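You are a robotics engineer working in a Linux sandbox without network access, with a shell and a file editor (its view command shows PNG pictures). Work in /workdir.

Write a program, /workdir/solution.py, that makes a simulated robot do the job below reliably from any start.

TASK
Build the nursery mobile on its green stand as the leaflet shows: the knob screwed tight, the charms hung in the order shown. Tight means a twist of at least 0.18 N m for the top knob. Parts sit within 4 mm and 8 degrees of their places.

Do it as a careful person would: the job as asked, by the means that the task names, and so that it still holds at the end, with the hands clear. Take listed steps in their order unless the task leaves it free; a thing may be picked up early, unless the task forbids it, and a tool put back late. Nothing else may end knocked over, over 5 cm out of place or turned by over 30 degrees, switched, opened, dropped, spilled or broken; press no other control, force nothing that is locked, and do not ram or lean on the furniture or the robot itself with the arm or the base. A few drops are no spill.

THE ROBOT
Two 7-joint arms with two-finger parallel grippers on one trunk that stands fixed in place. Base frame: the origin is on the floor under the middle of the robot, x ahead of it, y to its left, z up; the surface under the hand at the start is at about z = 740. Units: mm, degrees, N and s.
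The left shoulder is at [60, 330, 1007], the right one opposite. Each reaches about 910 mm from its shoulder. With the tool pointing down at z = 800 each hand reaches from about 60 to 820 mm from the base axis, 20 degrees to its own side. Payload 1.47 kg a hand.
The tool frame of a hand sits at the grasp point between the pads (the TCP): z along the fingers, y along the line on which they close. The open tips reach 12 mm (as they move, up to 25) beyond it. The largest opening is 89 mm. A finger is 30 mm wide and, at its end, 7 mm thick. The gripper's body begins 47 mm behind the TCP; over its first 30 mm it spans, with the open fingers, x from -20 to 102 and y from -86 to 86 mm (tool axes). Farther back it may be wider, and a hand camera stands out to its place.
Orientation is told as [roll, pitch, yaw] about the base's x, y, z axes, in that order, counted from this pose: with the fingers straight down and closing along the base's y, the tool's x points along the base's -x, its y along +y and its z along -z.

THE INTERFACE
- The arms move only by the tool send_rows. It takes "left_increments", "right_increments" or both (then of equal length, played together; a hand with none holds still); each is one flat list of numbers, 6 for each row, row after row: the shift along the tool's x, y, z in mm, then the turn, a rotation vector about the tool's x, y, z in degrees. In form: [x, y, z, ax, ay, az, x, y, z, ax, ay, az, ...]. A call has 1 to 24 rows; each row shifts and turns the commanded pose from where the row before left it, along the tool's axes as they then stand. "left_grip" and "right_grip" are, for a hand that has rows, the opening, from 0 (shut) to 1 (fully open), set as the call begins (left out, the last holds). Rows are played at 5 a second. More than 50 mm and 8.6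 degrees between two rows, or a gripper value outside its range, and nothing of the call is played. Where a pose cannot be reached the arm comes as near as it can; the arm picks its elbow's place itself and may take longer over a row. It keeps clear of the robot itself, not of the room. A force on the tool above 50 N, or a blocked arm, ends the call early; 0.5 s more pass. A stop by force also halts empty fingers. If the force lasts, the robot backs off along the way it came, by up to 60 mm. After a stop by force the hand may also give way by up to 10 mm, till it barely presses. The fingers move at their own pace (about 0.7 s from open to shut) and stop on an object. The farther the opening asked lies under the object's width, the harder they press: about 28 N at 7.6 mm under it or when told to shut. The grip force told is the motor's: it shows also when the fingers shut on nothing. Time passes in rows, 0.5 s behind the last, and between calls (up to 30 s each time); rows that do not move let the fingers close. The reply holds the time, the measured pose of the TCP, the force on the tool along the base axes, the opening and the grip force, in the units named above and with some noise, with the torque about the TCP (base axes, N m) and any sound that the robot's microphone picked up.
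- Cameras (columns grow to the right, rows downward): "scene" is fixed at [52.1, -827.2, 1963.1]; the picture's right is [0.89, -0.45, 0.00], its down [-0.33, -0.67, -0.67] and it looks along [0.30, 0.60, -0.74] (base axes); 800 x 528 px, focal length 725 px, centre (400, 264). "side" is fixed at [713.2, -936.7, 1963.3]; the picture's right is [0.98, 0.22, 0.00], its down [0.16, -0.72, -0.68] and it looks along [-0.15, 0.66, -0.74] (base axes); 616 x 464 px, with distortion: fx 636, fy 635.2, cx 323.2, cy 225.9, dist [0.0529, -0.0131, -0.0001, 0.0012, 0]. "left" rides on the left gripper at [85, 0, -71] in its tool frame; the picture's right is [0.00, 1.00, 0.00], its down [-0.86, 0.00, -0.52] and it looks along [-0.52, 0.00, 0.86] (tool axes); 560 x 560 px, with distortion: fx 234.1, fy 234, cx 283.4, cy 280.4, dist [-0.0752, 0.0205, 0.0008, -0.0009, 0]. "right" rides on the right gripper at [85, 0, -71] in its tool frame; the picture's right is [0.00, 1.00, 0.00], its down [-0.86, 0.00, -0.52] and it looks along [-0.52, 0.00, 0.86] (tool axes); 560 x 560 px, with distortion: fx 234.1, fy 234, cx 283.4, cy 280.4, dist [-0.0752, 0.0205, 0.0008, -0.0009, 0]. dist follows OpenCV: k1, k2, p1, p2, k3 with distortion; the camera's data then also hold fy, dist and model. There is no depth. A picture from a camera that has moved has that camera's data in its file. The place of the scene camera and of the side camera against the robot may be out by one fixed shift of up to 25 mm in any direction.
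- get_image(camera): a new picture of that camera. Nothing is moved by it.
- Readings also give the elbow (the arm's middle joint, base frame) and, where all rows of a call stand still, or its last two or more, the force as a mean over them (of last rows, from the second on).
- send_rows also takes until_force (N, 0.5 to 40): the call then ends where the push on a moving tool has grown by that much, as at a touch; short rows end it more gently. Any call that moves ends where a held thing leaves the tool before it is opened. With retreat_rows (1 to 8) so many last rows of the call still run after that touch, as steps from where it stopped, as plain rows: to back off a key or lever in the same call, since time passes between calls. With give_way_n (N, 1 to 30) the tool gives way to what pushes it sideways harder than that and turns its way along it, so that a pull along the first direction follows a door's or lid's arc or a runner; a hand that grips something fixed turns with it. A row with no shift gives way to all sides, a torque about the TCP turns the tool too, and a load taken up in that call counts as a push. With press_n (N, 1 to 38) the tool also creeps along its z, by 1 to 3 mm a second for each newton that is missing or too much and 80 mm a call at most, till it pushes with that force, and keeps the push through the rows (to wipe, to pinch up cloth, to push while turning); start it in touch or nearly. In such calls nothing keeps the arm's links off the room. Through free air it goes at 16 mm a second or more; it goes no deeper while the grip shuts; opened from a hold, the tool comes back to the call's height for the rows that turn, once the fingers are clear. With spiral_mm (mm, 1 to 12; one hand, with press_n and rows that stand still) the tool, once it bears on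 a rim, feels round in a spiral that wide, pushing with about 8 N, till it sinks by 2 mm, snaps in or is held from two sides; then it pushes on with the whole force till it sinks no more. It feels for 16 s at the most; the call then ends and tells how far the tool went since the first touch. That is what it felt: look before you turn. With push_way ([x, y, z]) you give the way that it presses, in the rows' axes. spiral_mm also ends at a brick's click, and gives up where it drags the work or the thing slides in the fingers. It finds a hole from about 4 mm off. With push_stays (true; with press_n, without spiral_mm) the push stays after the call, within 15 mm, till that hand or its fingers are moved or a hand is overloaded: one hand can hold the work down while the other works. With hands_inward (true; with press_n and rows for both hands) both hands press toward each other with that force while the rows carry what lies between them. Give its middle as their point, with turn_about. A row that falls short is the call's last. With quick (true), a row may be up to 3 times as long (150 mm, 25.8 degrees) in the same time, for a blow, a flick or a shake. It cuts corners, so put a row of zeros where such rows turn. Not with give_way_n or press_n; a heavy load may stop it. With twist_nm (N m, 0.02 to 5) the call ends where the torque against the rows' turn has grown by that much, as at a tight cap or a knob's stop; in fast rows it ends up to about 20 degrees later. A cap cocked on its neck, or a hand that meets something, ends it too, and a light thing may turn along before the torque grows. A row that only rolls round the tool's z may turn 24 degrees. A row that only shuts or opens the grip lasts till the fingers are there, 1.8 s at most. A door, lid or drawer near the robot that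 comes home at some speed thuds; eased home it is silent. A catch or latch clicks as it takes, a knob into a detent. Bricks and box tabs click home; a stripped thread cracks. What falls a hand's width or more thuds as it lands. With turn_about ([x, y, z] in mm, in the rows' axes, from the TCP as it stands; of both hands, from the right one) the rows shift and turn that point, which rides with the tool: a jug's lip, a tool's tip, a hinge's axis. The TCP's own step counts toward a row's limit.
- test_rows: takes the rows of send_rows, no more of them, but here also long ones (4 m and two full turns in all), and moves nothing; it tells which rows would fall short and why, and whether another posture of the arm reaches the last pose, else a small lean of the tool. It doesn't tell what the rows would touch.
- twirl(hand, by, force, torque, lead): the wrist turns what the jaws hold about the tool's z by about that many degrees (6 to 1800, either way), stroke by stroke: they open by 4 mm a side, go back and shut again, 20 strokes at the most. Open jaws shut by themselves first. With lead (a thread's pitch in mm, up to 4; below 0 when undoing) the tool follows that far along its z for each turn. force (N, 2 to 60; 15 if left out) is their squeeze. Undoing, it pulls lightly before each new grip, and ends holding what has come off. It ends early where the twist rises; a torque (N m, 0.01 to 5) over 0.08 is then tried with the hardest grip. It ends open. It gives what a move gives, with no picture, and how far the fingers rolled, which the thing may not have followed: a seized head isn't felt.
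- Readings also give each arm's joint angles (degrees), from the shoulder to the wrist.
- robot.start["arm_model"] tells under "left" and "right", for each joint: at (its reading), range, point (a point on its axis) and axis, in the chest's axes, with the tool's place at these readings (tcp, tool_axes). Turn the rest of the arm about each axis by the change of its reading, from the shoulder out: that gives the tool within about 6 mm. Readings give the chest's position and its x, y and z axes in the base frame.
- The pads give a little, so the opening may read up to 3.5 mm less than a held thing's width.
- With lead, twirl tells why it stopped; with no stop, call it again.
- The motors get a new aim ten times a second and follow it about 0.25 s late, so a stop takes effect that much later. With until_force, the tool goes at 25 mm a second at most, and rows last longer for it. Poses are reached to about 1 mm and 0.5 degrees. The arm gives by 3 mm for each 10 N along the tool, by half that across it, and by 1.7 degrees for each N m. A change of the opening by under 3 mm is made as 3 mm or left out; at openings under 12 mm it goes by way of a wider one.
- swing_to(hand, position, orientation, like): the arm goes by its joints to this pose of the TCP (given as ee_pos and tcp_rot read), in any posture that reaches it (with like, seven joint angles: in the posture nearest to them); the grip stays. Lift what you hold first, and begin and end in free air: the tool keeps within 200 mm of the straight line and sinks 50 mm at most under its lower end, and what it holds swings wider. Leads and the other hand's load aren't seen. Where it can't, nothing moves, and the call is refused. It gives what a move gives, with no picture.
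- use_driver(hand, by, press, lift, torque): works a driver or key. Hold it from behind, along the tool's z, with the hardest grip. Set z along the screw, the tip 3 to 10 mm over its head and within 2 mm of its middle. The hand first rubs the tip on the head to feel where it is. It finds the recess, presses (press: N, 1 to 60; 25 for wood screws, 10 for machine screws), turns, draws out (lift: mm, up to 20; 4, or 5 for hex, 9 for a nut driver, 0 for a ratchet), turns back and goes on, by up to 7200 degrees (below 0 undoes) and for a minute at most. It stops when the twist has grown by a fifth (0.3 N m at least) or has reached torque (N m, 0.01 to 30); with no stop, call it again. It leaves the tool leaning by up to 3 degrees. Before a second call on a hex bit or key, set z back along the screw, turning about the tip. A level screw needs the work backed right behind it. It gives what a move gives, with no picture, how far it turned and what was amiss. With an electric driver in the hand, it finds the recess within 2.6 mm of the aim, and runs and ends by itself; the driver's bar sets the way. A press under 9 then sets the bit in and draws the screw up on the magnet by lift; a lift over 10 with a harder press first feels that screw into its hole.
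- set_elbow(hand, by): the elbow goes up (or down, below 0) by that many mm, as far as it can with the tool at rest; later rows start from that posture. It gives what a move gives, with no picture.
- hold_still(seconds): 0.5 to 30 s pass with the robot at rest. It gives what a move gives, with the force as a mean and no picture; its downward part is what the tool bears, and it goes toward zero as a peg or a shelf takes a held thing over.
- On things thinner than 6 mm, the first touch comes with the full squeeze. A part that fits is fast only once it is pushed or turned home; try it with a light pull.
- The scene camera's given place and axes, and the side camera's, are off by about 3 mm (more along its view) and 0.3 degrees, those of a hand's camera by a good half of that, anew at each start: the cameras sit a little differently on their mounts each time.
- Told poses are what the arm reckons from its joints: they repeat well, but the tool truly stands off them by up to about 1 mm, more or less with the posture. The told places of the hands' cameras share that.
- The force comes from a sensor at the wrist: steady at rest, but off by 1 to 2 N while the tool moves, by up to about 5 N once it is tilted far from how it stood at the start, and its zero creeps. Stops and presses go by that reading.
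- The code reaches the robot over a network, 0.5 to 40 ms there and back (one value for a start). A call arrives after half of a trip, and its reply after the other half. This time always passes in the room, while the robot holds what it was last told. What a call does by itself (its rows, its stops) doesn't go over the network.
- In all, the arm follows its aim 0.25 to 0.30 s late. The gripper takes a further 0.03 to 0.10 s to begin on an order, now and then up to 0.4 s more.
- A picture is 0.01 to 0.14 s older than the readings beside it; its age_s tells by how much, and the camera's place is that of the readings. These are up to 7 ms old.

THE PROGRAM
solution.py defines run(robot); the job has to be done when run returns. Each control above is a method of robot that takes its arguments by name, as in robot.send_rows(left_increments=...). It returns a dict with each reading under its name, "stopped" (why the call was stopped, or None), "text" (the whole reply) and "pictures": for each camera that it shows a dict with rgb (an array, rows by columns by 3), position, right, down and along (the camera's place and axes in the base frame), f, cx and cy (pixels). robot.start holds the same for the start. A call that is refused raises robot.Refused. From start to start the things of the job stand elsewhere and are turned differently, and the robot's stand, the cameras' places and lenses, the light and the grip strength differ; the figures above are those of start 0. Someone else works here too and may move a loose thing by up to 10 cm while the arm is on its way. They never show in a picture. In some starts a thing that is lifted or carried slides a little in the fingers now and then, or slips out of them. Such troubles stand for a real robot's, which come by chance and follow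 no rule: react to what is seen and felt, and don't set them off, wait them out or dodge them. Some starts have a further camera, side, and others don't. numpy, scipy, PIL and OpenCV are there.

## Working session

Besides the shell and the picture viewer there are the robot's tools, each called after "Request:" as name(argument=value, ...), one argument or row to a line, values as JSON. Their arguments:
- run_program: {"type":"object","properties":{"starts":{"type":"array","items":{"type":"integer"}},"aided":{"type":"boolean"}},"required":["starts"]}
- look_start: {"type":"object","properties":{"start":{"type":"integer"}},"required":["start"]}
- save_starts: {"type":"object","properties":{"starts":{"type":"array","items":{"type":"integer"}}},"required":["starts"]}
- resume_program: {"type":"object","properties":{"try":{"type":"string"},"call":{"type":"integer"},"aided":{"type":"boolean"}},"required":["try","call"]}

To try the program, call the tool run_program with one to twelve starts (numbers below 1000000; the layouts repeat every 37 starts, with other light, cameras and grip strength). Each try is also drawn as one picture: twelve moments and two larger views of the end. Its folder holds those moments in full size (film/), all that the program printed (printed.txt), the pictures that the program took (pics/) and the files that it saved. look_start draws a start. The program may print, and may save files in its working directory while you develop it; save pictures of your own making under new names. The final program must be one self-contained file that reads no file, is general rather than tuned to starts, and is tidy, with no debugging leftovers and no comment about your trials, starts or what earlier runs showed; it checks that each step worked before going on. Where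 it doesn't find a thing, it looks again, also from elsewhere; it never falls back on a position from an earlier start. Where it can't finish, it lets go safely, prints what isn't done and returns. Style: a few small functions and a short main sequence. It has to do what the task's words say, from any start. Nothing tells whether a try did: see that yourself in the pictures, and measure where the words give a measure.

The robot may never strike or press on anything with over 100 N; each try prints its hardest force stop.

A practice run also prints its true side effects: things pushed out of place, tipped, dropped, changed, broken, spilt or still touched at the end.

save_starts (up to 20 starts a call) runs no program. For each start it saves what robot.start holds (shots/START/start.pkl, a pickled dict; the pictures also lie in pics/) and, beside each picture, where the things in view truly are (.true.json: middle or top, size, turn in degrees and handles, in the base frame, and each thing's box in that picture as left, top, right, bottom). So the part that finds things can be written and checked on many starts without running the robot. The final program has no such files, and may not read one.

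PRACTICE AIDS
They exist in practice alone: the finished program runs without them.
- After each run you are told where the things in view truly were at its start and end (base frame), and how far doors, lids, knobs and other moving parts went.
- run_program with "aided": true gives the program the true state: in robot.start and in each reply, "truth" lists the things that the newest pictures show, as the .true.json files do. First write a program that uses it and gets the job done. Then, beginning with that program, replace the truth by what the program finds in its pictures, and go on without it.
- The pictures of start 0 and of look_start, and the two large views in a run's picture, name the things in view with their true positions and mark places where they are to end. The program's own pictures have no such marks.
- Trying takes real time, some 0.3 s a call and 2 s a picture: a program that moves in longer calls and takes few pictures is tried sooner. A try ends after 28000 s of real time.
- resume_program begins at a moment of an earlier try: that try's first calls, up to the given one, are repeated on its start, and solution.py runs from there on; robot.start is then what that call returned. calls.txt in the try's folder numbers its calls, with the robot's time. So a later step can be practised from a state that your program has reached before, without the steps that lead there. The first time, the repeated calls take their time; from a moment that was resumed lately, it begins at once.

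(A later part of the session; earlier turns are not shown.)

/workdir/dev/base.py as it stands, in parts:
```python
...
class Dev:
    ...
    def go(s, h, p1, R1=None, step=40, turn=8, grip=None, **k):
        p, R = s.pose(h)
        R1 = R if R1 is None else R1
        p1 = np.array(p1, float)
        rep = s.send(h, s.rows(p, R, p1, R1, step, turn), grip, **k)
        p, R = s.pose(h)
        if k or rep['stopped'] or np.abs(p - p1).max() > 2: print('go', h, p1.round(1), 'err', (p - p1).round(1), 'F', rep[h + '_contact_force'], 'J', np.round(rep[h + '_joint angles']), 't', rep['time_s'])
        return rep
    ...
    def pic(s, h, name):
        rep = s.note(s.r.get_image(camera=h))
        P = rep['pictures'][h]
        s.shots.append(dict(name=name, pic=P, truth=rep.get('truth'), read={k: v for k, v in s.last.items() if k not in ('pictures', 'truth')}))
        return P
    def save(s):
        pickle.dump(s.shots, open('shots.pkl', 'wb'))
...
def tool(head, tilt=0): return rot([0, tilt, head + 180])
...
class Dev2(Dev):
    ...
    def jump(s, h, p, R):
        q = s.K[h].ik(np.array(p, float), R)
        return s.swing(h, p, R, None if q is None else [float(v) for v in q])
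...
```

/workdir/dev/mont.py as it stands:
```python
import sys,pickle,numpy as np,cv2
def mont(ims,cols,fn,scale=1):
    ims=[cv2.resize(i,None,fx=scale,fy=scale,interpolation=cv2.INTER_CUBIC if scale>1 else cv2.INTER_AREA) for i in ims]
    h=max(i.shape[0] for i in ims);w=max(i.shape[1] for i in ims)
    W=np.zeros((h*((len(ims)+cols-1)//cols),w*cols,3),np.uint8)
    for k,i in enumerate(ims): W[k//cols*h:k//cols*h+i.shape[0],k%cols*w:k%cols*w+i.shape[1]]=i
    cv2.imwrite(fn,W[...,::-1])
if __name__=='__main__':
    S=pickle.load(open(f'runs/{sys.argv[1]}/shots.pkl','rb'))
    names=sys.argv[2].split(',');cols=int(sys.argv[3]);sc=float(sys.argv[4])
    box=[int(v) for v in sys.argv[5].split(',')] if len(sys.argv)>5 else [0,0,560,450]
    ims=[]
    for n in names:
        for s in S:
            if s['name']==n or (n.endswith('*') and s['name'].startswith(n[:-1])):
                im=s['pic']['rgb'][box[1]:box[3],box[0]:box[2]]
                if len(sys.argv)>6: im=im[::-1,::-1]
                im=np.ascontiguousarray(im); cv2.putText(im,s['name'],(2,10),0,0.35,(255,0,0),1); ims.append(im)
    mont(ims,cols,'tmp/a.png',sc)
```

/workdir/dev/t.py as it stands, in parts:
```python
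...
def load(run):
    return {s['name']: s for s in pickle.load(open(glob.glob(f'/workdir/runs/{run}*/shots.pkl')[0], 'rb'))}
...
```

```bash
cd /workdir; cat > dev/e6.py <<'E'
START = 13
def run(robot):
    d = Dev2(robot); L = 'left'; Rr = 'right'
    try:
        order = [L, Rr] if robot.start['left_ee_pos'][1] < 150 else [Rr, L]
        for h in order: d.jump(h, [500, 330 if h == L else -330, 1090], tool(0, 30))
        d.pic(L, 'L'); d.pic(Rr, 'R')
        d.go(L, [600, 60, 1090], tool(0, 30)); d.pic(L, 'M')
        d.go(L, [660, 330, 1090], tool(0, 55)); d.pic(L, 'leaf')
    finally:
        d.save()
E
cat dev/base.py dev/e6.py > solution.py
python - <<'E'
import pickle
for s in range(37):
    st=pickle.load(open(f'/workdir/shots/{s}/start.pkl','rb')); print(s,st['left_ee_pos'],st['right_ee_pos'],st['left_gripper_width'],st['right_gripper_width'],[round(v) for v in st['left_joint angles']],[round(v) for v in st['right_joint angles']])
E
```

```text
0 [439.9, 302.7, 1051.5] [474.1, -638.4, 1051.3] 88.7 88.7 [68, -33, -49, 121, -25, 83, -153] [-8, 8, -31, 94, 4, 79, 140]
1 [412.8, 209.0, 1047.9] [443.6, -130.4, 1032.3] 88.8 88.8 [38, -22, -16, 124, -6, 77, -156] [55, -10, -25, 116, -4, 73, -149]
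2 [412.1, 211.2, 1079.2] [382.8, -82.4, 1087.5] 89.0 89.0 [69, -28, -39, 118, -17, 85, -144] [44, -14, -5, 112, -1, 82, -141]
3 [459.9, 242.8, 1003.7] [434.9, -158.5, 1064.0] 88.9 88.9 [78, -26, -57, 123, -22, 73, -149] [86, -23, -50, 114, -18, 81, -140]
4 [420.4, 193.6, 1041.8] [479.6, -251.3, 1010.6] 88.9 88.9 [39, -19, -15, 123, -5, 75, -155] [98, -41, -68, 118, -38, 82, -138]
5 [442.4, 265.5, 1028.0] [388.4, -51.4, 1094.0] 88.7 88.7 [56, -24, -39, 124, -15, 75, -157] [37, -9, 3, 106, 0, 83, -140]
6 [413.7, 206.8, 1060.0] [449.5, -109.9, 1010.3] 88.8 88.8 [84, -36, -49, 121, -26, 85, -136] [30, -6, 0, 116, 0, 70, -150]
7 [413.9, 208.2, 1093.1] [378.3, -100.5, 1102.6] 88.7 88.7 [86, -35, -48, 115, -25, 90, -136] [46, -16, -9, 111, -2, 85, -142]
8 [436.2, 154.7, 999.0] [395.9, -239.5, 1049.9] 88.8 88.8 [40, -12, -13, 124, -3, 68, -152] [76, -40, -44, 126, -27, 85, -139]
9 [246.0, 557.5, 1053.7] [494.6, -88.6, 1022.5] 88.9 88.9 [-41, -37, -7, 135, -4, 82, 134] [13, 4, 16, 104, -1, 73, -150]
10 [251.7, 552.2, 1101.4] [431.7, -166.9, 1061.2] 88.8 88.8 [-42, -35, -5, 126, -3, 89, 134] [85, -25, -50, 116, -19, 81, -140]
11 [431.4, 167.2, 1039.7] [416.6, -201.5, 1014.1] 88.9 88.9 [40, -15, -14, 120, -4, 74, -153] [80, -32, -49, 127, -24, 76, -138]
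12 [397.3, 237.5, 1069.6] [379.1, -572.3, 1091.1] 88.8 88.8 [36, -26, -16, 124, -7, 81, -158] [-48, -15, 9, 112, 2, 83, 140]
13 [356.0, 161.7, 1094.9] [375.8, -110.2, 1071.6] 88.9 88.9 [61, -30, -23, 121, -11, 87, -139] [48, -19, -11, 118, -4, 80, -142]
14 [403.1, 227.0, 1092.4] [445.2, -126.1, 1015.4] 89.0 89.0 [36, -24, -15, 119, -6, 85, -157] [42, -8, -14, 118, -2, 70, -150]
15 [290.9, 657.1, 1077.6] [445.4, -126.7, 1051.2] 88.8 88.8 [-21, -18, -28, 114, -8, 81, 133] [47, -9, -18, 112, -3, 76, -150]
16 [403.3, 227.2, 1042.3] [435.2, -157.2, 1039.0] 88.8 88.8 [37, -25, -17, 127, -7, 76, -157] [83, -21, -50, 118, -17, 77, -141]
17 [554.0, 348.5, 1037.7] [381.7, -569.0, 1088.2] 88.8 88.8 [106, -44, -80, 99, -43, 90, -151] [-48, -15, 9, 113, 2, 82, 141]
18 [295.4, 654.0, 1099.8] [458.0, -67.8, 997.1] 89.0 89.0 [-53, -15, -1, 110, 0, 84, 126] [30, 0, 4, 112, 0, 68, -147]
19 [417.8, 199.1, 1052.4] [341.2, -615.4, 996.2] 88.9 88.9 [38, -20, -15, 122, -5, 77, -155] [-42, -14, -3, 127, -1, 67, 135]
20 [255.1, 549.7, 1046.2] [436.2, -155.6, 997.5] 88.9 88.9 [-45, -37, -3, 136, -2, 80, 133] [83, -20, -52, 124, -17, 70, -141]
21 [388.8, 251.7, 1055.4] [383.4, -80.5, 1056.7] 88.8 88.8 [81, -47, -46, 126, -32, 90, -134] [46, -14, -7, 117, -2, 77, -141]
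22 [428.7, 174.1, 1018.6] [427.9, -176.8, 1067.7] 88.8 88.8 [39, -15, -14, 124, -4, 71, -154] [83, -27, -49, 116, -20, 83, -139]
23 [442.0, 136.9, 1018.7] [332.8, -623.3, 1101.1] 88.9 88.9 [40, -10, -12, 119, -2, 71, -151] [-56, -15, 7, 110, 2, 84, 131]
24 [228.7, 570.1, 994.9] [376.7, -104.1, 1064.9] 88.9 88.9 [-48, -37, -6, 144, -4, 72, 129] [49, -18, -11, 119, -3, 79, -141]
25 [458.7, 273.6, 1010.7] [438.1, -149.2, 1017.0] 88.8 88.8 [65, -23, -49, 124, -18, 73, -156] [83, -19, -51, 120, -15, 73, -141]
26 [364.8, 284.7, 1097.8] [506.4, -589.3, 998.4] 88.8 88.8 [66, -45, -36, 124, -24, 95, -143] [3, 10, -36, 102, 6, 70, 145]
27 [385.9, 255.7, 1072.4] [443.8, -129.3, 1026.6] 88.8 88.8 [34, -30, -16, 126, -8, 83, -159] [55, -10, -25, 117, -4, 72, -149]
28 [507.3, 106.3, 1010.1] [380.8, -263.0, 1089.9] 88.8 88.8 [5, 5, 22, 105, -2, 71, -152] [74, -44, -40, 122, -27, 94, -139]
29 [421.9, 190.3, 1020.4] [374.4, -114.4, 1074.1] 88.8 88.8 [39, -18, -15, 126, -5, 72, -154] [48, -19, -11, 118, -4, 81, -142]
30 [430.5, 169.9, 1041.1] [482.7, -228.0, 1008.1] 88.9 88.9 [40, -15, -14, 120, -4, 75, -153] [100, -35, -70, 117, -34, 79, -139]
31 [362.8, 287.5, 1102.6] [442.7, -133.9, 1002.4] 88.7 88.7 [54, -40, -30, 124, -19, 93, -150] [53, -10, -24, 121, -4, 68, -149]
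32 [371.7, 123.9, 1094.6] [397.6, -237.2, 1040.9] 88.7 88.7 [61, -22, -22, 116, -8, 85, -139] [76, -40, -45, 128, -27, 84, -138]
33 [442.6, 135.6, 1022.4] [363.7, -145.8, 1090.3] 88.8 88.8 [42, -10, -14, 118, -2, 72, -151] [59, -26, -21, 120, -9, 85, -140]
34 [391.3, 395.1, 1081.4] [508.4, -7.5, 1012.0] 88.9 88.9 [-58, -35, 34, 123, 18, 87, 150] [16, 16, 23, 91, -6, 74, -140]
35 [247.1, 556.6, 1069.1] [386.3, -562.3, 1093.3] 88.7 88.7 [-42, -36, -6, 132, -3, 84, 133] [-55, -16, 17, 112, 4, 83, 140]
36 [429.5, 317.0, 1027.5] [528.8, -46.7, 1026.5] 88.8 88.8 [-55, -33, 46, 127, 23, 78, 160] [5, 16, 30, 90, -8, 77, -144]
```

Request:
run_program(
  starts=[0,1,2,3,4,5,6,7,8,9,10,11],
)

```text
start 0: the program ran to its end; ended at 12 s after 8 calls; force stops 0; side effects: none; picture: runs/009_start0/film.png
truly, at the start (base frame, mm): mobile stand middle [483.0, 0.0, 835.0], turned 163.0 degrees; mobile hub middle [653.0, 83.0, 751.0], turned 61.0 degrees; mobile arm middle [509.0, 441.0, 766.0], turned -12.0 degrees; mobile arm middle [499.0, 392.0, 766.0], turned -12.0 degrees; mobile arm middle [489.0, 343.0, 766.0], turned -12.0 degrees; mobile arm middle [479.0, 294.0, 766.0], turned -12.0 degrees; star charm middle [627.0, -281.0, 828.0], turned -121.0 degrees; cloud charm middle [696.0, -169.0, 832.0], turned -121.0 degrees; moon charm middle [593.0, -337.0, 827.0], turned -121.0 degrees; heart charm middle [662.0, -225.0, 827.0], turned -121.0 degrees; top knob middle [654.0, 258.0, 756.0], turned 136.0 degrees; end knob middle [460.0, -726.0, 761.0], turned 28.0 degrees; parts board middle [495.0, 367.0, 755.0], turned -102.0 degrees; ribbon rod middle [575.0, -759.0, 766.0], turned 90.0 degrees; knob rest middle [460.0, -760.0, 747.0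], turned -90.0 degrees; ribbon rod middle [645.0, -759.0, 766.0], turned 90.0 degrees
truly, at the end (base frame, mm): mobile stand middle [483.0, 0.0, 835.0], turned 163.0 degrees; mobile hub middle [653.0, 83.0, 751.0], turned 61.0 degrees; mobile arm middle [509.0, 441.0, 766.0], turned -12.0 degrees; mobile arm middle [499.0, 392.0, 766.0], turned -12.0 degrees; mobile arm middle [489.0, 343.0, 766.0], turned -12.0 degrees; mobile arm middle [479.0, 294.0, 766.0], turned -12.0 degrees; star charm middle [627.0, -281.0, 828.0], turned -121.0 degrees; cloud charm middle [696.0, -169.0, 832.0], turned -121.0 degrees; moon charm middle [593.0, -337.0, 827.0], turned -121.0 degrees; heart charm middle [662.0, -225.0, 827.0], turned -121.0 degrees; top knob middle [654.0, 258.0, 756.0], turned 136.0 degrees; charm stand middle [636.0, -248.0, 804.0], turned 149.0 degrees; nursery mobile leaflet middle [873.0, 189.0, 873.0], turned -82.0 degrees; parts board middle [495.0, 367.0, 755.0], turned -102.0 degrees
swing right [ 500 -330 1090] [  0.  30. 180.] err [-0.4  0.2 -0.1] J [  0. -30.  -0. 136.  -0.  44.   0.] t 3.5 None
swing left [ 500  330 1090] [  0.  30. 180.] err [-0.4  0.1  0. ] J [  1. -30.  -1. 136.  -1.  44.   0.] t 7.3 None

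start 1: the program ran to its end; ended at 12 s after 8 calls; force stops 0; side effects: none; picture: runs/009_start1/film.png
truly, at the start (base frame, mm): mobile stand middle [697.0, 12.0, 835.0], turned 97.0 degrees; mobile hub middle [485.0, 7.0, 751.0], turned -52.0 degrees; mobile arm middle [593.0, 300.0, 766.0], turned -4.0 degrees; mobile arm middle [589.0, 251.0, 766.0], turned -4.0 degrees; mobile arm middle [586.0, 201.0, 766.0], turned -4.0 degrees; mobile arm middle [582.0, 151.0, 766.0], turned -4.0 degrees; star charm middle [526.0, -297.0, 828.0], turned -64.0 degrees; cloud charm middle [469.0, -177.0, 832.0], turned -64.0 degrees; moon charm middle [554.0, -356.0, 827.0], turned -64.0 degrees; heart charm middle [497.0, -237.0, 827.0], turned -64.0 degrees; top knob middle [426.0, 240.0, 756.0], turned 24.0 degrees; charm stand middle [502.0, -271.0, 804.0], turned -154.0 degrees; parts board middle [589.0, 226.0, 755.0], turned -94.0 degrees
truly, at the end (base frame, mm): mobile stand middle [697.0, 12.0, 835.0], turned 97.0 degrees; mobile hub middle [485.0, 7.0, 751.0], turned -52.0 degrees; mobile arm middle [593.0, 300.0, 766.0], turned -4.0 degrees; mobile arm middle [589.0, 251.0, 766.0], turned -4.0 degrees; mobile arm middle [586.0, 201.0, 766.0], turned -4.0 degrees; mobile arm middle [582.0, 151.0, 766.0], turned -4.0 degrees; star charm middle [526.0, -297.0, 828.0], turned -64.0 degrees; cloud charm middle [469.0, -177.0, 832.0], turned -64.0 degrees; moon charm middle [554.0, -356.0, 827.0], turned -64.0 degrees; heart charm middle [497.0, -237.0, 827.0], turned -64.0 degrees; top knob middle [426.0, 240.0, 756.0], turned 24.0 degrees; charm stand middle [502.0, -271.0, 804.0], turned -154.0 degrees; parts board middle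 [589.0, 226.0, 755.0], turned -94.0 degrees; nursery mobile leaflet middle [921.0, 352.0, 873.0], turned -87.0 degrees
swing right [ 500 -330 1090] [  0.  30. 180.] err [ 0.1  0.3 -0.1] J [  1. -30.  -1. 136.  -1.  44.   1.] t 3.7 None
swing left [ 500  330 1090] [  0.  30. 180.] err [-0.3  0.5 -0.5] J [ -1. -30.   1. 136.   1.  44.  -0.] t 7.5 None

start 2: the program ran to its end; ended at 11 s after 8 calls; force stops 0; side effects: none; picture: runs/009_start2/film.png
truly, at the start (base frame, mm): mobile stand middle [731.0, -43.0, 835.0], turned 87.0 degrees; mobile hub middle [533.0, 97.0, 751.0], turned -97.0 degrees; mobile arm middle [461.0, 379.0, 766.0], turned 18.0 degrees; mobile arm middle [477.0, 331.0, 766.0], turned 18.0 degrees; mobile arm middle [493.0, 284.0, 766.0], turned 18.0 degrees; mobile arm middle [509.0, 236.0, 766.0], turned 18.0 degrees; star charm middle [550.0, -309.0, 828.0], turned -64.0 degrees; cloud charm middle [491.0, -191.0, 832.0], turned -64.0 degrees; moon charm middle [579.0, -368.0, 827.0], turned -64.0 degrees; heart charm middle [520.0, -250.0, 827.0], turned -64.0 degrees; top knob middle [451.0, 531.0, 756.0], turned 55.0 degrees; parts board middle [487.0, 308.0, 755.0], turned -72.0 degrees; charm stand middle [526.0, -284.0, 804.0], turned -154.0 degrees
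truly, at the end (base frame, mm): mobile stand middle [731.0, -43.0, 835.0], turned 87.0 degrees; mobile hub middle [533.0, 97.0, 751.0], turned -97.0 degrees; mobile arm middle [461.0, 379.0, 766.0], turned 18.0 degrees; mobile arm middle [477.0, 331.0, 766.0], turned 18.0 degrees; mobile arm middle [493.0, 284.0, 766.0], turned 18.0 degrees; mobile arm middle [509.0, 236.0, 766.0], turned 18.0 degrees; star charm middle [550.0, -309.0, 828.0], turned -64.0 degrees; cloud charm middle [491.0, -191.0, 832.0], turned -64.0 degrees; moon charm middle [579.0, -368.0, 827.0], turned -64.0 degrees; heart charm middle [520.0, -250.0, 827.0], turned -64.0 degrees; top knob middle [451.0, 531.0, 756.0], turned 55.0 degrees; nursery mobile leaflet middle [814.0, 353.0, 873.0], turned -86.0 degrees; charm stand middle [526.0, -284.0, 804.0], turned -154.0 degrees; parts board middle [487.0, 308.0, 755.0], turned -72.0 degrees
swing right [ 500 -330 1090] [  0.  30. 180.] err [-0.2 -0.1  0.3] J [  0. -30.  -0. 136.  -0.  44.   0.] t 3.6 None
swing left [ 500  330 1090] [  0.  30. 180.] err [0.1 0.1 0. ] J [  1. -30.  -1. 136.  -1.  44.   1.] t 7.2 None

start 3: the program ran to its end; ended at 11 s after 8 calls; force stops 0; side effects: none; picture: runs/009_start3/film.png
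truly, at the start (base frame, mm): mobile stand middle [682.0, 9.0, 835.0], turned 64.0 degrees; mobile hub middle [523.0, -28.0, 751.0], turned 178.0 degrees; mobile arm middle [591.0, 418.0, 766.0], turned -15.0 degrees; mobile arm middle [579.0, 369.0, 766.0], turned -15.0 degrees; mobile arm middle [566.0, 321.0, 766.0], turned -15.0 degrees; mobile arm middle [554.0, 272.0, 766.0], turned -15.0 degrees; star charm middle [648.0, -365.0, 828.0], turned -120.0 degrees; cloud charm middle [714.0, -250.0, 832.0], turned -120.0 degrees; moon charm middle [616.0, -422.0, 827.0], turned -120.0 degrees; heart charm middle [681.0, -308.0, 827.0], turned -120.0 degrees; top knob middle [421.0, 46.0, 756.0], turned 135.0 degrees; parts board middle [574.0, 345.0, 755.0], turned -105.0 degrees; charm stand middle [656.0, -331.0, 804.0], turned 150.0 degrees; nursery mobile leaflet middle [833.0, 347.0, 873.0], turned -92.0 degrees
truly, at the end (base frame, mm): mobile stand middle [682.0, 9.0, 835.0], turned 64.0 degrees; mobile hub middle [523.0, -28.0, 751.0], turned 178.0 degrees; mobile arm middle [591.0, 418.0, 766.0], turned -15.0 degrees; mobile arm middle [579.0, 369.0, 766.0], turned -15.0 degrees; mobile arm middle [566.0, 321.0, 766.0], turned -15.0 degrees; mobile arm middle [554.0, 272.0, 766.0], turned -15.0 degrees; star charm middle [648.0, -365.0, 828.0], turned -120.0 degrees; cloud charm middle [714.0, -250.0, 832.0], turned -120.0 degrees; moon charm middle [616.0, -422.0, 827.0], turned -120.0 degrees; heart charm middle [681.0, -308.0, 827.0], turned -120.0 degrees; top knob middle [421.0, 46.0, 756.0], turned 135.0 degrees; nursery mobile leaflet middle [833.0, 347.0, 873.0], turned -92.0 degrees; parts board middle [574.0, 345.0, 755.0], turned -105.0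 degrees; charm stand middle [656.0, -331.0, 804.0], turned 150.0 degrees
swing right [ 500 -330 1090] [  0.  30. 180.] err [ 0.4  0.6 -0.2] J [  1. -30.  -0. 136.  -0.  44.   0.] t 3.5 None
swing left [ 500  330 1090] [  0.  30. 180.] err [ 0.1  0.1 -0.2] J [  1. -30.  -1. 136.  -0.  44.   0.] t 7.2 None

start 4: the program ran to its end; ended at 11 s after 8 calls; force stops 0; side effects: none; picture: runs/009_start4/film.png
truly, at the start (base frame, mm): mobile stand middle [771.0, -148.0, 835.0], turned 59.0 degrees; mobile hub middle [599.0, -93.0, 751.0], turned -59.0 degrees; mobile arm middle [631.0, 396.0, 766.0], turned 8.0 degrees; mobile arm middle [638.0, 347.0, 766.0], turned 8.0 degrees; mobile arm middle [645.0, 297.0, 766.0], turned 8.0 degrees; mobile arm middle [652.0, 248.0, 766.0], turned 8.0 degrees; star charm middle [508.0, -329.0, 828.0], turned -95.0 degrees; cloud charm middle [520.0, -197.0, 832.0], turned -95.0 degrees; moon charm middle [503.0, -394.0, 827.0], turned -95.0 degrees; heart charm middle [514.0, -263.0, 827.0], turned -95.0 degrees; top knob middle [490.0, 323.0, 756.0], turned 77.0 degrees; charm stand middle [501.0, -295.0, 804.0], turned 175.0 degrees; parts board middle [643.0, 322.0, 755.0], turned -82.0 degrees
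truly, at the end (base frame, mm): mobile stand middle [771.0, -148.0, 835.0], turned 59.0 degrees; mobile hub middle [599.0, -93.0, 751.0], turned -59.0 degrees; mobile arm middle [631.0, 396.0, 766.0], turned 8.0 degrees; mobile arm middle [638.0, 347.0, 766.0], turned 8.0 degrees; mobile arm middle [645.0, 297.0, 766.0], turned 8.0 degrees; mobile arm middle [652.0, 248.0, 766.0], turned 8.0 degrees; star charm middle [508.0, -329.0, 828.0], turned -95.0 degrees; cloud charm middle [520.0, -197.0, 832.0], turned -95.0 degrees; moon charm middle [503.0, -394.0, 827.0], turned -95.0 degrees; heart charm middle [514.0, -263.0, 827.0], turned -95.0 degrees; top knob middle [490.0, 323.0, 756.0], turned 77.0 degrees; charm stand middle [501.0, -295.0, 804.0], turned 175.0 degrees; parts board middle [643.0, 322.0, 755.0], turned -82.0 degrees; nursery mobile leaflet middle [919.0, 354.0, 873.0], turned -77.0 degrees
swing right [ 500 -330 1090] [  0.  30. 180.] err [-0.3  0.2 -0.2] J [  0. -30.   0. 136.  -0.  44.   0.] t 3.5 None
swing left [ 500  330 1090] [  0.  30. 180.] err [-0.2  0.3  0.4] J [ -0. -30.   0. 136.   0.  44.  -0.] t 7.3 None

start 5: the program ran to its end; ended at 11 s after 8 calls; force stops 0; side effects: none; picture: runs/009_start5/film.png
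truly, at the start (base frame, mm): mobile stand middle [534.0, 127.0, 835.0], turned -86.0 degrees; mobile hub middle [414.0, 282.0, 751.0], turned 87.0 degrees; mobile arm middle [572.0, 504.0, 766.0], turned -8.0 degrees; mobile arm middle [565.0, 455.0, 766.0], turned -8.0 degrees; mobile arm middle [558.0, 405.0, 766.0], turned -8.0 degrees; mobile arm middle [551.0, 356.0, 766.0], turned -8.0 degrees; star charm middle [592.0, -221.0, 828.0], turned -97.0 degrees; cloud charm middle [609.0, -90.0, 832.0], turned -97.0 degrees; moon charm middle [584.0, -286.0, 827.0], turned -97.0 degrees; heart charm middle [601.0, -156.0, 827.0], turned -97.0 degrees; top knob middle [398.0, 121.0, 756.0], turned -58.0 degrees; parts board middle [563.0, 430.0, 755.0], turned -98.0 degrees; charm stand middle [587.0, -187.0, 804.0], turned 173.0 degrees; nursery mobile leaflet middle [810.0, 441.0, 873.0], turned -88.0 degrees
truly, at the end (base frame, mm): mobile stand middle [534.0, 127.0, 835.0], turned -86.0 degrees; mobile hub middle [414.0, 282.0, 751.0], turned 87.0 degrees; mobile arm middle [572.0, 504.0, 766.0], turned -8.0 degrees; mobile arm middle [565.0, 455.0, 766.0], turned -8.0 degrees; mobile arm middle [558.0, 405.0, 766.0], turned -8.0 degrees; mobile arm middle [551.0, 356.0, 766.0], turned -8.0 degrees; star charm middle [592.0, -221.0, 828.0], turned -97.0 degrees; cloud charm middle [609.0, -90.0, 832.0], turned -97.0 degrees; moon charm middle [584.0, -286.0, 827.0], turned -97.0 degrees; heart charm middle [601.0, -156.0, 827.0], turned -97.0 degrees; top knob middle [398.0, 121.0, 756.0], turned -58.0 degrees; nursery mobile leaflet middle [810.0, 441.0, 873.0], turned -88.0 degrees; charm stand middle [587.0, -187.0, 804.0], turned 173.0 degrees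; parts board middle [563.0, 430.0, 755.0], turned -98.0 degrees; end knob middle [460.0, -626.0, 761.0], turned 28.0 degrees
swing right [ 500 -330 1090] [  0.  30. 180.] err [-0.1  0.   0.4] J [ -1. -30.   0. 136.   1.  44.  -1.] t 3.5 None
swing left [ 500  330 1090] [  0.  30. 180.] err [ 0.4 -0.3  0.2] J [  0. -30.  -0. 136.  -0.  44.   0.] t 7.3 None

start 6: the program ran to its end; ended at 12 s after 8 calls; force stops 0; side effects: none; picture: runs/009_start6/film.png
truly, at the start (base frame, mm): mobile stand middle [479.0, 9.0, 835.0], turned -79.0 degrees; mobile hub middle [434.0, 236.0, 751.0], turned 32.0 degrees; mobile arm middle [569.0, 355.0, 766.0], turned 6.0 degrees; mobile arm middle [574.0, 306.0, 766.0], turned 6.0 degrees; mobile arm middle [579.0, 256.0, 766.0], turned 6.0 degrees; mobile arm middle [584.0, 206.0, 766.0], turned 6.0 degrees; star charm middle [608.0, -288.0, 828.0], turned -89.0 degrees; cloud charm middle [606.0, -156.0, 832.0], turned -89.0 degrees; moon charm middle [609.0, -353.0, 827.0], turned -89.0 degrees; heart charm middle [607.0, -222.0, 827.0], turned -89.0 degrees; top knob middle [749.0, 433.0, 756.0], turned 86.0 degrees; charm stand middle [597.0, -255.0, 804.0], turned -179.0 degrees; parts board middle [578.0, 281.0, 755.0], turned -84.0 degrees
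truly, at the end (base frame, mm): mobile stand middle [479.0, 9.0, 835.0], turned -79.0 degrees; mobile hub middle [434.0, 236.0, 751.0], turned 32.0 degrees; mobile arm middle [569.0, 355.0, 766.0], turned 6.0 degrees; mobile arm middle [574.0, 306.0, 766.0], turned 6.0 degrees; mobile arm middle [579.0, 256.0, 766.0], turned 6.0 degrees; mobile arm middle [584.0, 206.0, 766.0], turned 6.0 degrees; star charm middle [608.0, -288.0, 828.0], turned -89.0 degrees; cloud charm middle [606.0, -156.0, 832.0], turned -89.0 degrees; moon charm middle [609.0, -353.0, 827.0], turned -89.0 degrees; heart charm middle [607.0, -222.0, 827.0], turned -89.0 degrees; top knob middle [749.0, 433.0, 756.0], turned 86.0 degrees; charm stand middle [597.0, -255.0, 804.0], turned -179.0 degrees; parts board middle [578.0, 281.0, 755.0], turned -84.0 degrees; nursery mobile leaflet middle [865.0, 138.0, 873.0], turned -82.0 degrees
swing right [ 500 -330 1090] [  0.  30. 180.] err [-0.2  0.2 -0.3] J [ -1. -30.   1. 136.   1.  44.  -0.] t 3.7 None
swing left [ 500  330 1090] [  0.  30. 180.] err [ 0.1  0.4 -0.5] J [  1. -30.  -1. 136.  -0.  44.   0.] t 7.1 None

start 7: the program ran to its end; ended at 12 s after 8 calls; force stops 0; side effects: none; picture: runs/009_start7/film.png
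truly, at the start (base frame, mm): mobile stand middle [610.0, 14.0, 835.0], turned -172.0 degrees; mobile hub middle [445.0, -20.0, 751.0], turned -112.0 degrees; mobile arm middle [558.0, 519.0, 766.0], turned 9.0 degrees; mobile arm middle [565.0, 469.0, 766.0], turned 9.0 degrees; mobile arm middle [573.0, 420.0, 766.0], turned 9.0 degrees; mobile arm middle [581.0, 371.0, 766.0], turned 9.0 degrees; star charm middle [567.0, -279.0, 828.0], turned -78.0 degrees; cloud charm middle [539.0, -150.0, 832.0], turned -78.0 degrees; moon charm middle [580.0, -343.0, 827.0], turned -78.0 degrees; heart charm middle [553.0, -215.0, 827.0], turned -78.0 degrees; top knob middle [762.0, 109.0, 756.0], turned -148.0 degrees; charm stand middle [550.0, -249.0, 804.0], turned -168.0 degrees; parts board middle [571.0, 445.0, 755.0], turned -81.0 degrees
truly, at the end (base frame, mm): mobile stand middle [610.0, 14.0, 835.0], turned -172.0 degrees; mobile hub middle [445.0, -20.0, 751.0], turned -112.0 degrees; mobile arm middle [558.0, 519.0, 766.0], turned 9.0 degrees; mobile arm middle [565.0, 469.0, 766.0], turned 9.0 degrees; mobile arm middle [573.0, 420.0, 766.0], turned 9.0 degrees; mobile arm middle [581.0, 371.0, 766.0], turned 9.0 degrees; star charm middle [567.0, -279.0, 828.0], turned -78.0 degrees; cloud charm middle [539.0, -150.0, 832.0], turned -78.0 degrees; moon charm middle [580.0, -343.0, 827.0], turned -78.0 degrees; heart charm middle [553.0, -215.0, 827.0], turned -78.0 degrees; top knob middle [762.0, 109.0, 756.0], turned -148.0 degrees; charm stand middle [550.0, -249.0, 804.0], turned -168.0 degrees; parts board middle [571.0, 445.0, 755.0], turned -81.0 degrees; nursery mobile leaflet middle [953.0, 301.0, 873.0], turned -83.0 degrees
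swing right [ 500 -330 1090] [  0.  30. 180.] err [ 0.  -0.2  0.1] J [ -0. -30.   0. 136.   0.  44.   0.] t 3.6 None
swing left [ 500  330 1090] [  0.  30. 180.] err [-0.3  0.1  0.4] J [  0. -30.  -0. 136.  -0.  44.  -0.] t 7.0 None

start 8: the program ran to its end; ended at 12 s after 8 calls; force stops 0; side effects: none; picture: runs/009_start8/film.png
truly, at the start (base frame, mm): mobile stand middle [616.0, -97.0, 835.0], turned 163.0 degrees; mobile hub middle [657.0, 83.0, 751.0], turned 29.0 degrees; mobile arm middle [584.0, 335.0, 766.0], turned 20.0 degrees; mobile arm middle [602.0, 288.0, 766.0], turned 20.0 degrees; mobile arm middle [619.0, 241.0, 766.0], turned 20.0 degrees; mobile arm middle [637.0, 194.0, 766.0], turned 20.0 degrees; star charm middle [567.0, -421.0, 828.0], turned -62.0 degrees; cloud charm middle [506.0, -305.0, 832.0], turned -62.0 degrees; moon charm middle [598.0, -479.0, 827.0], turned -62.0 degrees; heart charm middle [537.0, -363.0, 827.0], turned -62.0 degrees; top knob middle [448.0, 220.0, 756.0], turned -156.0 degrees; parts board middle [612.0, 265.0, 755.0], turned -70.0 degrees; charm stand middle [543.0, -397.0, 804.0], turned -152.0 degrees
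truly, at the end (base frame, mm): mobile stand middle [616.0, -97.0, 835.0], turned 163.0 degrees; mobile hub middle [657.0, 83.0, 751.0], turned 29.0 degrees; mobile arm middle [584.0, 335.0, 766.0], turned 20.0 degrees; mobile arm middle [602.0, 288.0, 766.0], turned 20.0 degrees; mobile arm middle [619.0, 241.0, 766.0], turned 20.0 degrees; mobile arm middle [637.0, 194.0, 766.0], turned 20.0 degrees; star charm middle [567.0, -421.0, 828.0], turned -62.0 degrees; cloud charm middle [506.0, -305.0, 832.0], turned -62.0 degrees; moon charm middle [598.0, -479.0, 827.0], turned -62.0 degrees; heart charm middle [537.0, -363.0, 827.0], turned -62.0 degrees; top knob middle [448.0, 220.0, 756.0], turned -156.0 degrees; charm stand middle [543.0, -397.0, 804.0], turned -152.0 degrees; parts board middle [612.0, 265.0, 755.0], turned -70.0 degrees; nursery mobile leaflet middle [893.0, 161.0, 873.0], turned -78.0 degrees
swing right [ 500 -330 1090] [  0.  30. 180.] err [ 0.  -0.5  0.2] J [  1. -30.  -1. 136.  -0.  44.  -0.] t 3.5 None
swing left [ 500  330 1090] [  0.  30. 180.] err [0.3 0.5 0.1] J [ -0. -30.   0. 136.   0.  44.  -0.] t 7.2 None

start 9: the program ran to its end; ended at 11 s after 8 calls; force stops 0; side effects: none; picture: runs/009_start9/film.png
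truly, at the start (base frame, mm): mobile stand middle [623.0, 58.0, 835.0], turned 2.0 degrees; mobile hub middle [512.0, 189.0, 751.0], turned -21.0 degrees; mobile arm middle [705.0, 429.0, 766.0], turned -9.0 degrees; mobile arm middle [697.0, 380.0, 766.0], turned -9.0 degrees; mobile arm middle [689.0, 330.0, 766.0], turned -9.0 degrees; mobile arm middle [681.0, 281.0, 766.0], turned -9.0 degrees; star charm middle [561.0, -274.0, 828.0], turned -97.0 degrees; cloud charm middle [578.0, -143.0, 832.0], turned -97.0 degrees; moon charm middle [553.0, -339.0, 827.0], turned -97.0 degrees; heart charm middle [569.0, -209.0, 827.0], turned -97.0 degrees; top knob middle [491.0, 317.0, 756.0], turned 116.0 degrees; charm stand middle [555.0, -240.0, 804.0], turned 173.0 degrees
truly, at the end (base frame, mm): mobile stand middle [623.0, 58.0, 835.0], turned 2.0 degrees; mobile hub middle [512.0, 189.0, 751.0], turned -21.0 degrees; mobile arm middle [705.0, 429.0, 766.0], turned -9.0 degrees; mobile arm middle [697.0, 380.0, 766.0], turned -9.0 degrees; mobile arm middle [689.0, 330.0, 766.0], turned -9.0 degrees; mobile arm middle [681.0, 281.0, 766.0], turned -9.0 degrees; star charm middle [561.0, -274.0, 828.0], turned -97.0 degrees; cloud charm middle [578.0, -143.0, 832.0], turned -97.0 degrees; moon charm middle [553.0, -339.0, 827.0], turned -97.0 degrees; heart charm middle [569.0, -209.0, 827.0], turned -97.0 degrees; top knob middle [491.0, 317.0, 756.0], turned 116.0 degrees; charm stand middle [555.0, -240.0, 804.0], turned 173.0 degrees; parts board middle [695.0, 355.0, 755.0], turned -99.0 degrees; nursery mobile leaflet middle [945.0, 381.0, 873.0], turned -101.0 degrees
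swing right [ 500 -330 1090] [  0.  30. 180.] err [-0.2 -0.2  0.6] J [ -0. -30.   0. 136.   0.  44.  -0.] t 3.8 None
swing left [ 500  330 1090] [  0.  30. 180.] err [-0.7 -0.1  0. ] J [  0. -30.  -0. 136.  -0.  44.   0.] t 7.1 None

start 10: the program ran to its end; ended at 11 s after 8 calls; force stops 0; side effects: none; picture: runs/009_start10/film.png
truly, at the start (base frame, mm): mobile stand middle [714.0, 22.0, 835.0], turned 114.0 degrees; mobile hub middle [515.0, 218.0, 751.0], turned 58.0 degrees; mobile arm middle [667.0, 350.0, 766.0], turned 0.0 degrees; mobile arm middle [666.0, 300.0, 766.0], turned 0.0 degrees; mobile arm middle [666.0, 250.0, 766.0], turned 0.0 degrees; mobile arm middle [666.0, 200.0, 766.0], turned 0.0 degrees; star charm middle [617.0, -303.0, 828.0], turned -69.0 degrees; cloud charm middle [569.0, -180.0, 832.0], turned -69.0 degrees; moon charm middle [641.0, -364.0, 827.0], turned -69.0 degrees; heart charm middle [593.0, -242.0, 827.0], turned -69.0 degrees; top knob middle [637.0, 516.0, 756.0], turned -134.0 degrees; charm stand middle [596.0, -276.0, 804.0], turned -159.0 degrees
truly, at the end (base frame, mm): mobile stand middle [714.0, 22.0, 835.0], turned 114.0 degrees; mobile hub middle [515.0, 218.0, 751.0], turned 58.0 degrees; mobile arm middle [667.0, 350.0, 766.0], turned 0.0 degrees; mobile arm middle [666.0, 300.0, 766.0], turned 0.0 degrees; mobile arm middle [666.0, 250.0, 766.0], turned 0.0 degrees; mobile arm middle [666.0, 200.0, 766.0], turned 0.0 degrees; star charm middle [617.0, -303.0, 828.0], turned -69.0 degrees; cloud charm middle [569.0, -180.0, 832.0], turned -69.0 degrees; moon charm middle [641.0, -364.0, 827.0], turned -69.0 degrees; heart charm middle [593.0, -242.0, 827.0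], turned -69.0 degrees; top knob middle [637.0, 516.0, 756.0], turned -134.0 degrees; charm stand middle [596.0, -276.0, 804.0], turned -159.0 degrees; parts board middle [668.0, 275.0, 755.0], turned -90.0 degrees; nursery mobile leaflet middle [970.0, 411.0, 873.0], turned -77.0 degrees
swing right [ 500 -330 1090] [  0.  30. 180.] err [-0.1 -0.4 -0.4] J [ -0. -30.   0. 136.  -0.  44.   0.] t 3.5 None
swing left [ 500  330 1090] [  0.  30. 180.] err [-0.3 -0.1  0. ] J [  1. -30.  -1. 136.  -0.  44.   0.] t 7.0 None

start 11: the program ran to its end; ended at 12 s after 8 calls; force stops 0; side effects: none; picture: runs/009_start11/film.png
truly, at the start (base frame, mm): mobile stand middle [599.0, -49.0, 835.0], turned 154.0 degrees; mobile hub middle [565.0, 348.0, 751.0], turned -37.0 degrees; mobile arm middle [721.0, 398.0, 766.0], turned 7.0 degrees; mobile arm middle [728.0, 348.0, 766.0], turned 7.0 degrees; mobile arm middle [734.0, 299.0, 766.0], turned 7.0 degrees; mobile arm middle [741.0, 249.0, 766.0], turned 7.0 degrees; star charm middle [671.0, -391.0, 828.0], turned -108.0 degrees; cloud charm middle [712.0, -265.0, 832.0], turned -108.0 degrees; moon charm middle [651.0, -453.0, 827.0], turned -108.0 degrees; heart charm middle [692.0, -328.0, 827.0], turned -108.0 degrees; top knob middle [754.0, 9.0, 756.0], turned -89.0 degrees; charm stand middle [672.0, -356.0, 804.0], turned 162.0 degrees; parts board middle [732.0, 324.0, 755.0], turned -83.0 degrees
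truly, at the end (base frame, mm): mobile stand middle [599.0, -49.0, 835.0], turned 154.0 degrees; mobile hub middle [565.0, 348.0, 751.0], turned -37.0 degrees; mobile arm middle [721.0, 398.0, 766.0], turned 7.0 degrees; mobile arm middle [728.0, 348.0, 766.0], turned 7.0 degrees; mobile arm middle [734.0, 299.0, 766.0], turned 7.0 degrees; mobile arm middle [741.0, 249.0, 766.0], turned 7.0 degrees; star charm middle [671.0, -391.0, 828.0], turned -108.0 degrees; cloud charm middle [712.0, -265.0, 832.0], turned -108.0 degrees; moon charm middle [651.0, -453.0, 827.0], turned -108.0 degrees; heart charm middle [692.0, -328.0, 827.0], turned -108.0 degrees; top knob middle [754.0, 9.0, 756.0], turned -89.0 degrees; parts board middle [732.0, 324.0, 755.0], turned -83.0 degrees; charm stand middle [672.0, -356.0, 804.0], turned 162.0 degrees; nursery mobile leaflet middle [988.0, 174.0, 873.0], turned -90.0 degrees
swing right [ 500 -330 1090] [  0.  30. 180.] err [-0.4  0.  -0.5] J [  0. -30.  -0. 136.   0.  44.  -0.] t 3.7 None
swing left [ 500  330 1090] [  0.  30. 180.] err [0.  0.2 0.1] J [ -1. -30.   1. 136.   0.  44.  -0.] t 7.4 None
```

```bash
cd /workdir; ls runs/009_start0 runs/009_start0/pics runs/009_start0/film; cat runs/009_start0/printed.txt; cat runs/009_start0/calls.txt | cut -c1-200; cat runs/009_start0/pics/*left.json | head -c 1200; python dev/mont.py 009_start6 L,M,R,leaf 2 1 0,0,560,560
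```

```text
runs/009_start0:
calls.txt
film
film.png
pics
printed.txt
shots.pkl
solution.py

runs/009_start0/film:
00_0s.png
01_0s.png
02_0s.png
03_7s.png
04_7s.png
05_7s.png
06_7s.png
07_7s.png
08_7s.png
09_12s.png
10_12s.png
11_12s.png

runs/009_start0/pics:
000_left.json
000_left.png
000_right.json
000_right.png
000_scene.json
000_scene.png
000_side.json
000_side.png
004_left.json
004_left.png
005_right.json
005_right.png
007_left.json
007_left.png
009_left.json
009_left.png
swing right [ 500 -330 1090] [  0.  30. 180.] err [-0.4  0.2 -0.1] J [  0. -30.  -0. 136.  -0.  44.   0.] t 3.5 None
swing left [ 500  330 1090] [  0.  30. 180.] err [-0.4  0.1  0. ] J [  1. -30.  -1. 136.  -1.  44.   0.] t 7.3 None
1 3.5 s swing_to
2 7.3 s swing_to
3 7.3 s get_image
4 7.3 s get_image
5 9.5 s send_rows
6 9.6 s get_image
7 11.5 s send_rows
8 11.6 s get_image
{"position": [355.1, 302.8, 1122.5], "right": [-0.001, 1.0, -0.0005], "down": [0.8559, 0.0011, 0.5172], "along": [0.5172, 0.0001, -0.8559], "f": 234.1, "cx": 283.4, "cy": 280.4, "fy": 234.0, "dist": [-0.0752, 0.0205, 0.0008, -0.0009, 0], "model": "radial", "age_s": 0.028}{"position": [537.7, 329.7, 1193.6], "right": [0.0006, -1.0, -0.0008], "down": [-0.9998, -0.0007, 0.0219], "along": [-0.0219, 0.0008, -0.9997], "f": 234.1, "cx": 283.4, "cy": 280.4, "fy": 234.0, "dist": [-0.0752, 0.0205, 0.0008, -0.0009, 0], "model": "radial", "age_s": 0.043}{"position": [638.7, 58.4, 1194.8], "right": [0.0002, -1.0, 0.0003], "down": [-0.9998, -0.0002, 0.0181], "along": [-0.0181, -0.0003, -0.9998], "f": 234.1, "cx": 283.4, "cy": 280.4, "fy": 234.0, "dist": [-0.0752, 0.0205, 0.0008, -0.0009, 0], "model": "radial", "age_s": 0.051}{"position": [650.2, 330.9, 1198.8], "right": [-0.0026, -1.0, 0.0006], "down": [-0.9139, 0.0022, -0.406], "along": [0.406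, -0.0017, -0.9139], "f": 234.1, "cx": 283.4, "cy": 280.4, "fy": 234.0, "dist": [-0.0752, 0.0205, 0.0008, -0.0009, 0], "model": "radial", "age_s": 0.029}
```

View /workdir/tmp/a.png

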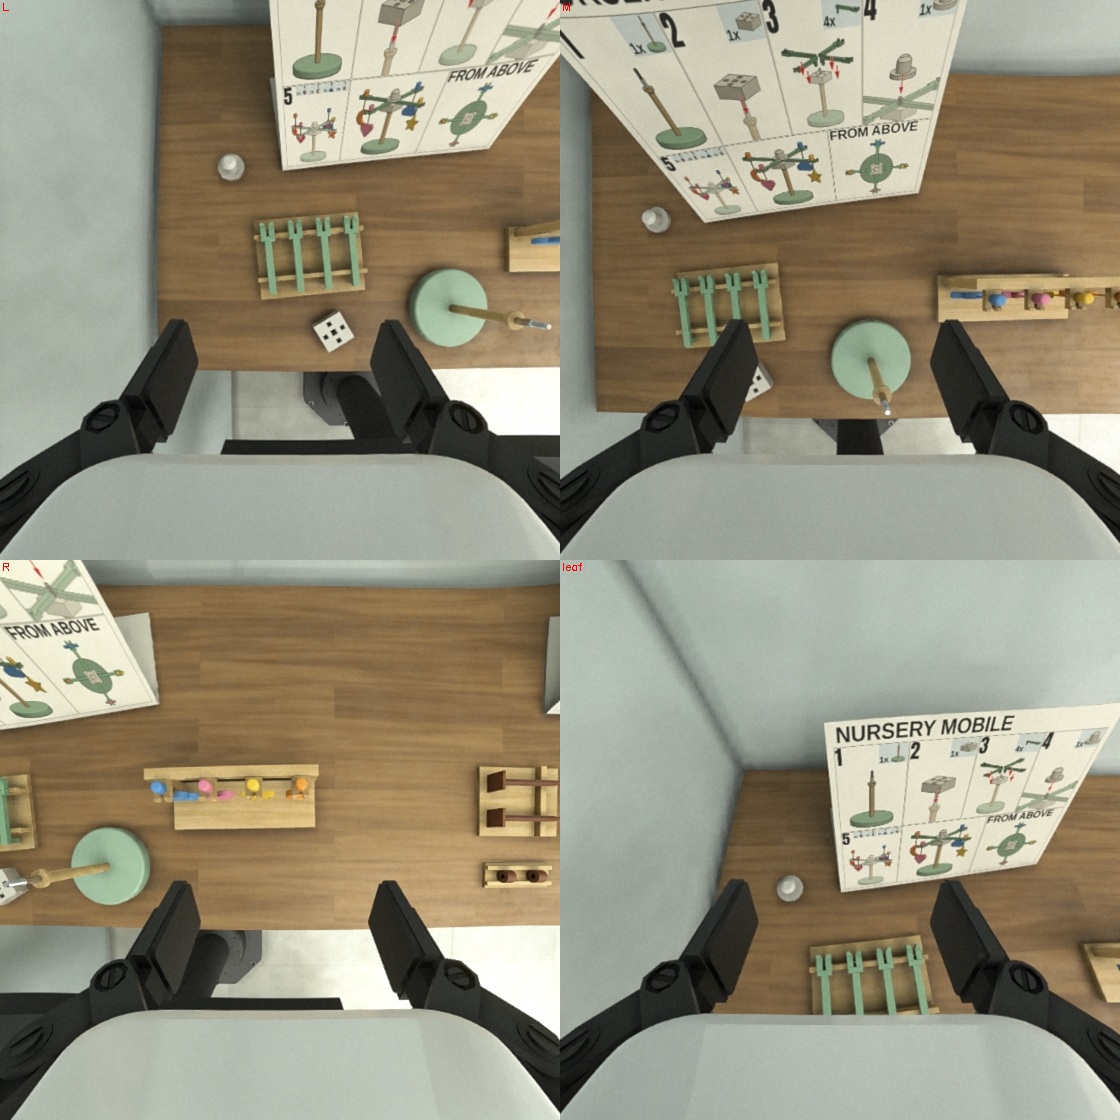

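```bash
cd /workdir; cat > dev/e6.py <<'E'
START = 13
def run(robot):
    import sys, io
    sys.stdout = io.StringIO()
    d = Dev2(robot); L = 'left'; Rr = 'right'
    try:
        order = [L, Rr] if robot.start['left_ee_pos'][1] < 150 else [Rr, L]
        for h in order: d.jump(h, [510, 380 if h == L else -330, 1090], tool(0, 15))
        d.pic(L, 'L'); d.pic(Rr, 'R')
        d.go(L, [510, 70, 1090], tool(0, 15)); d.pic(L, 'M')
        d.go(L, [660, 300, 1090], tool(0, 55)); d.pic(L, 'leaf')
    finally:
        d.save(); sys.stdout = sys.__stdout__
E
cat dev/base.py dev/e6.py > solution.py
```

```text
(no output)
```

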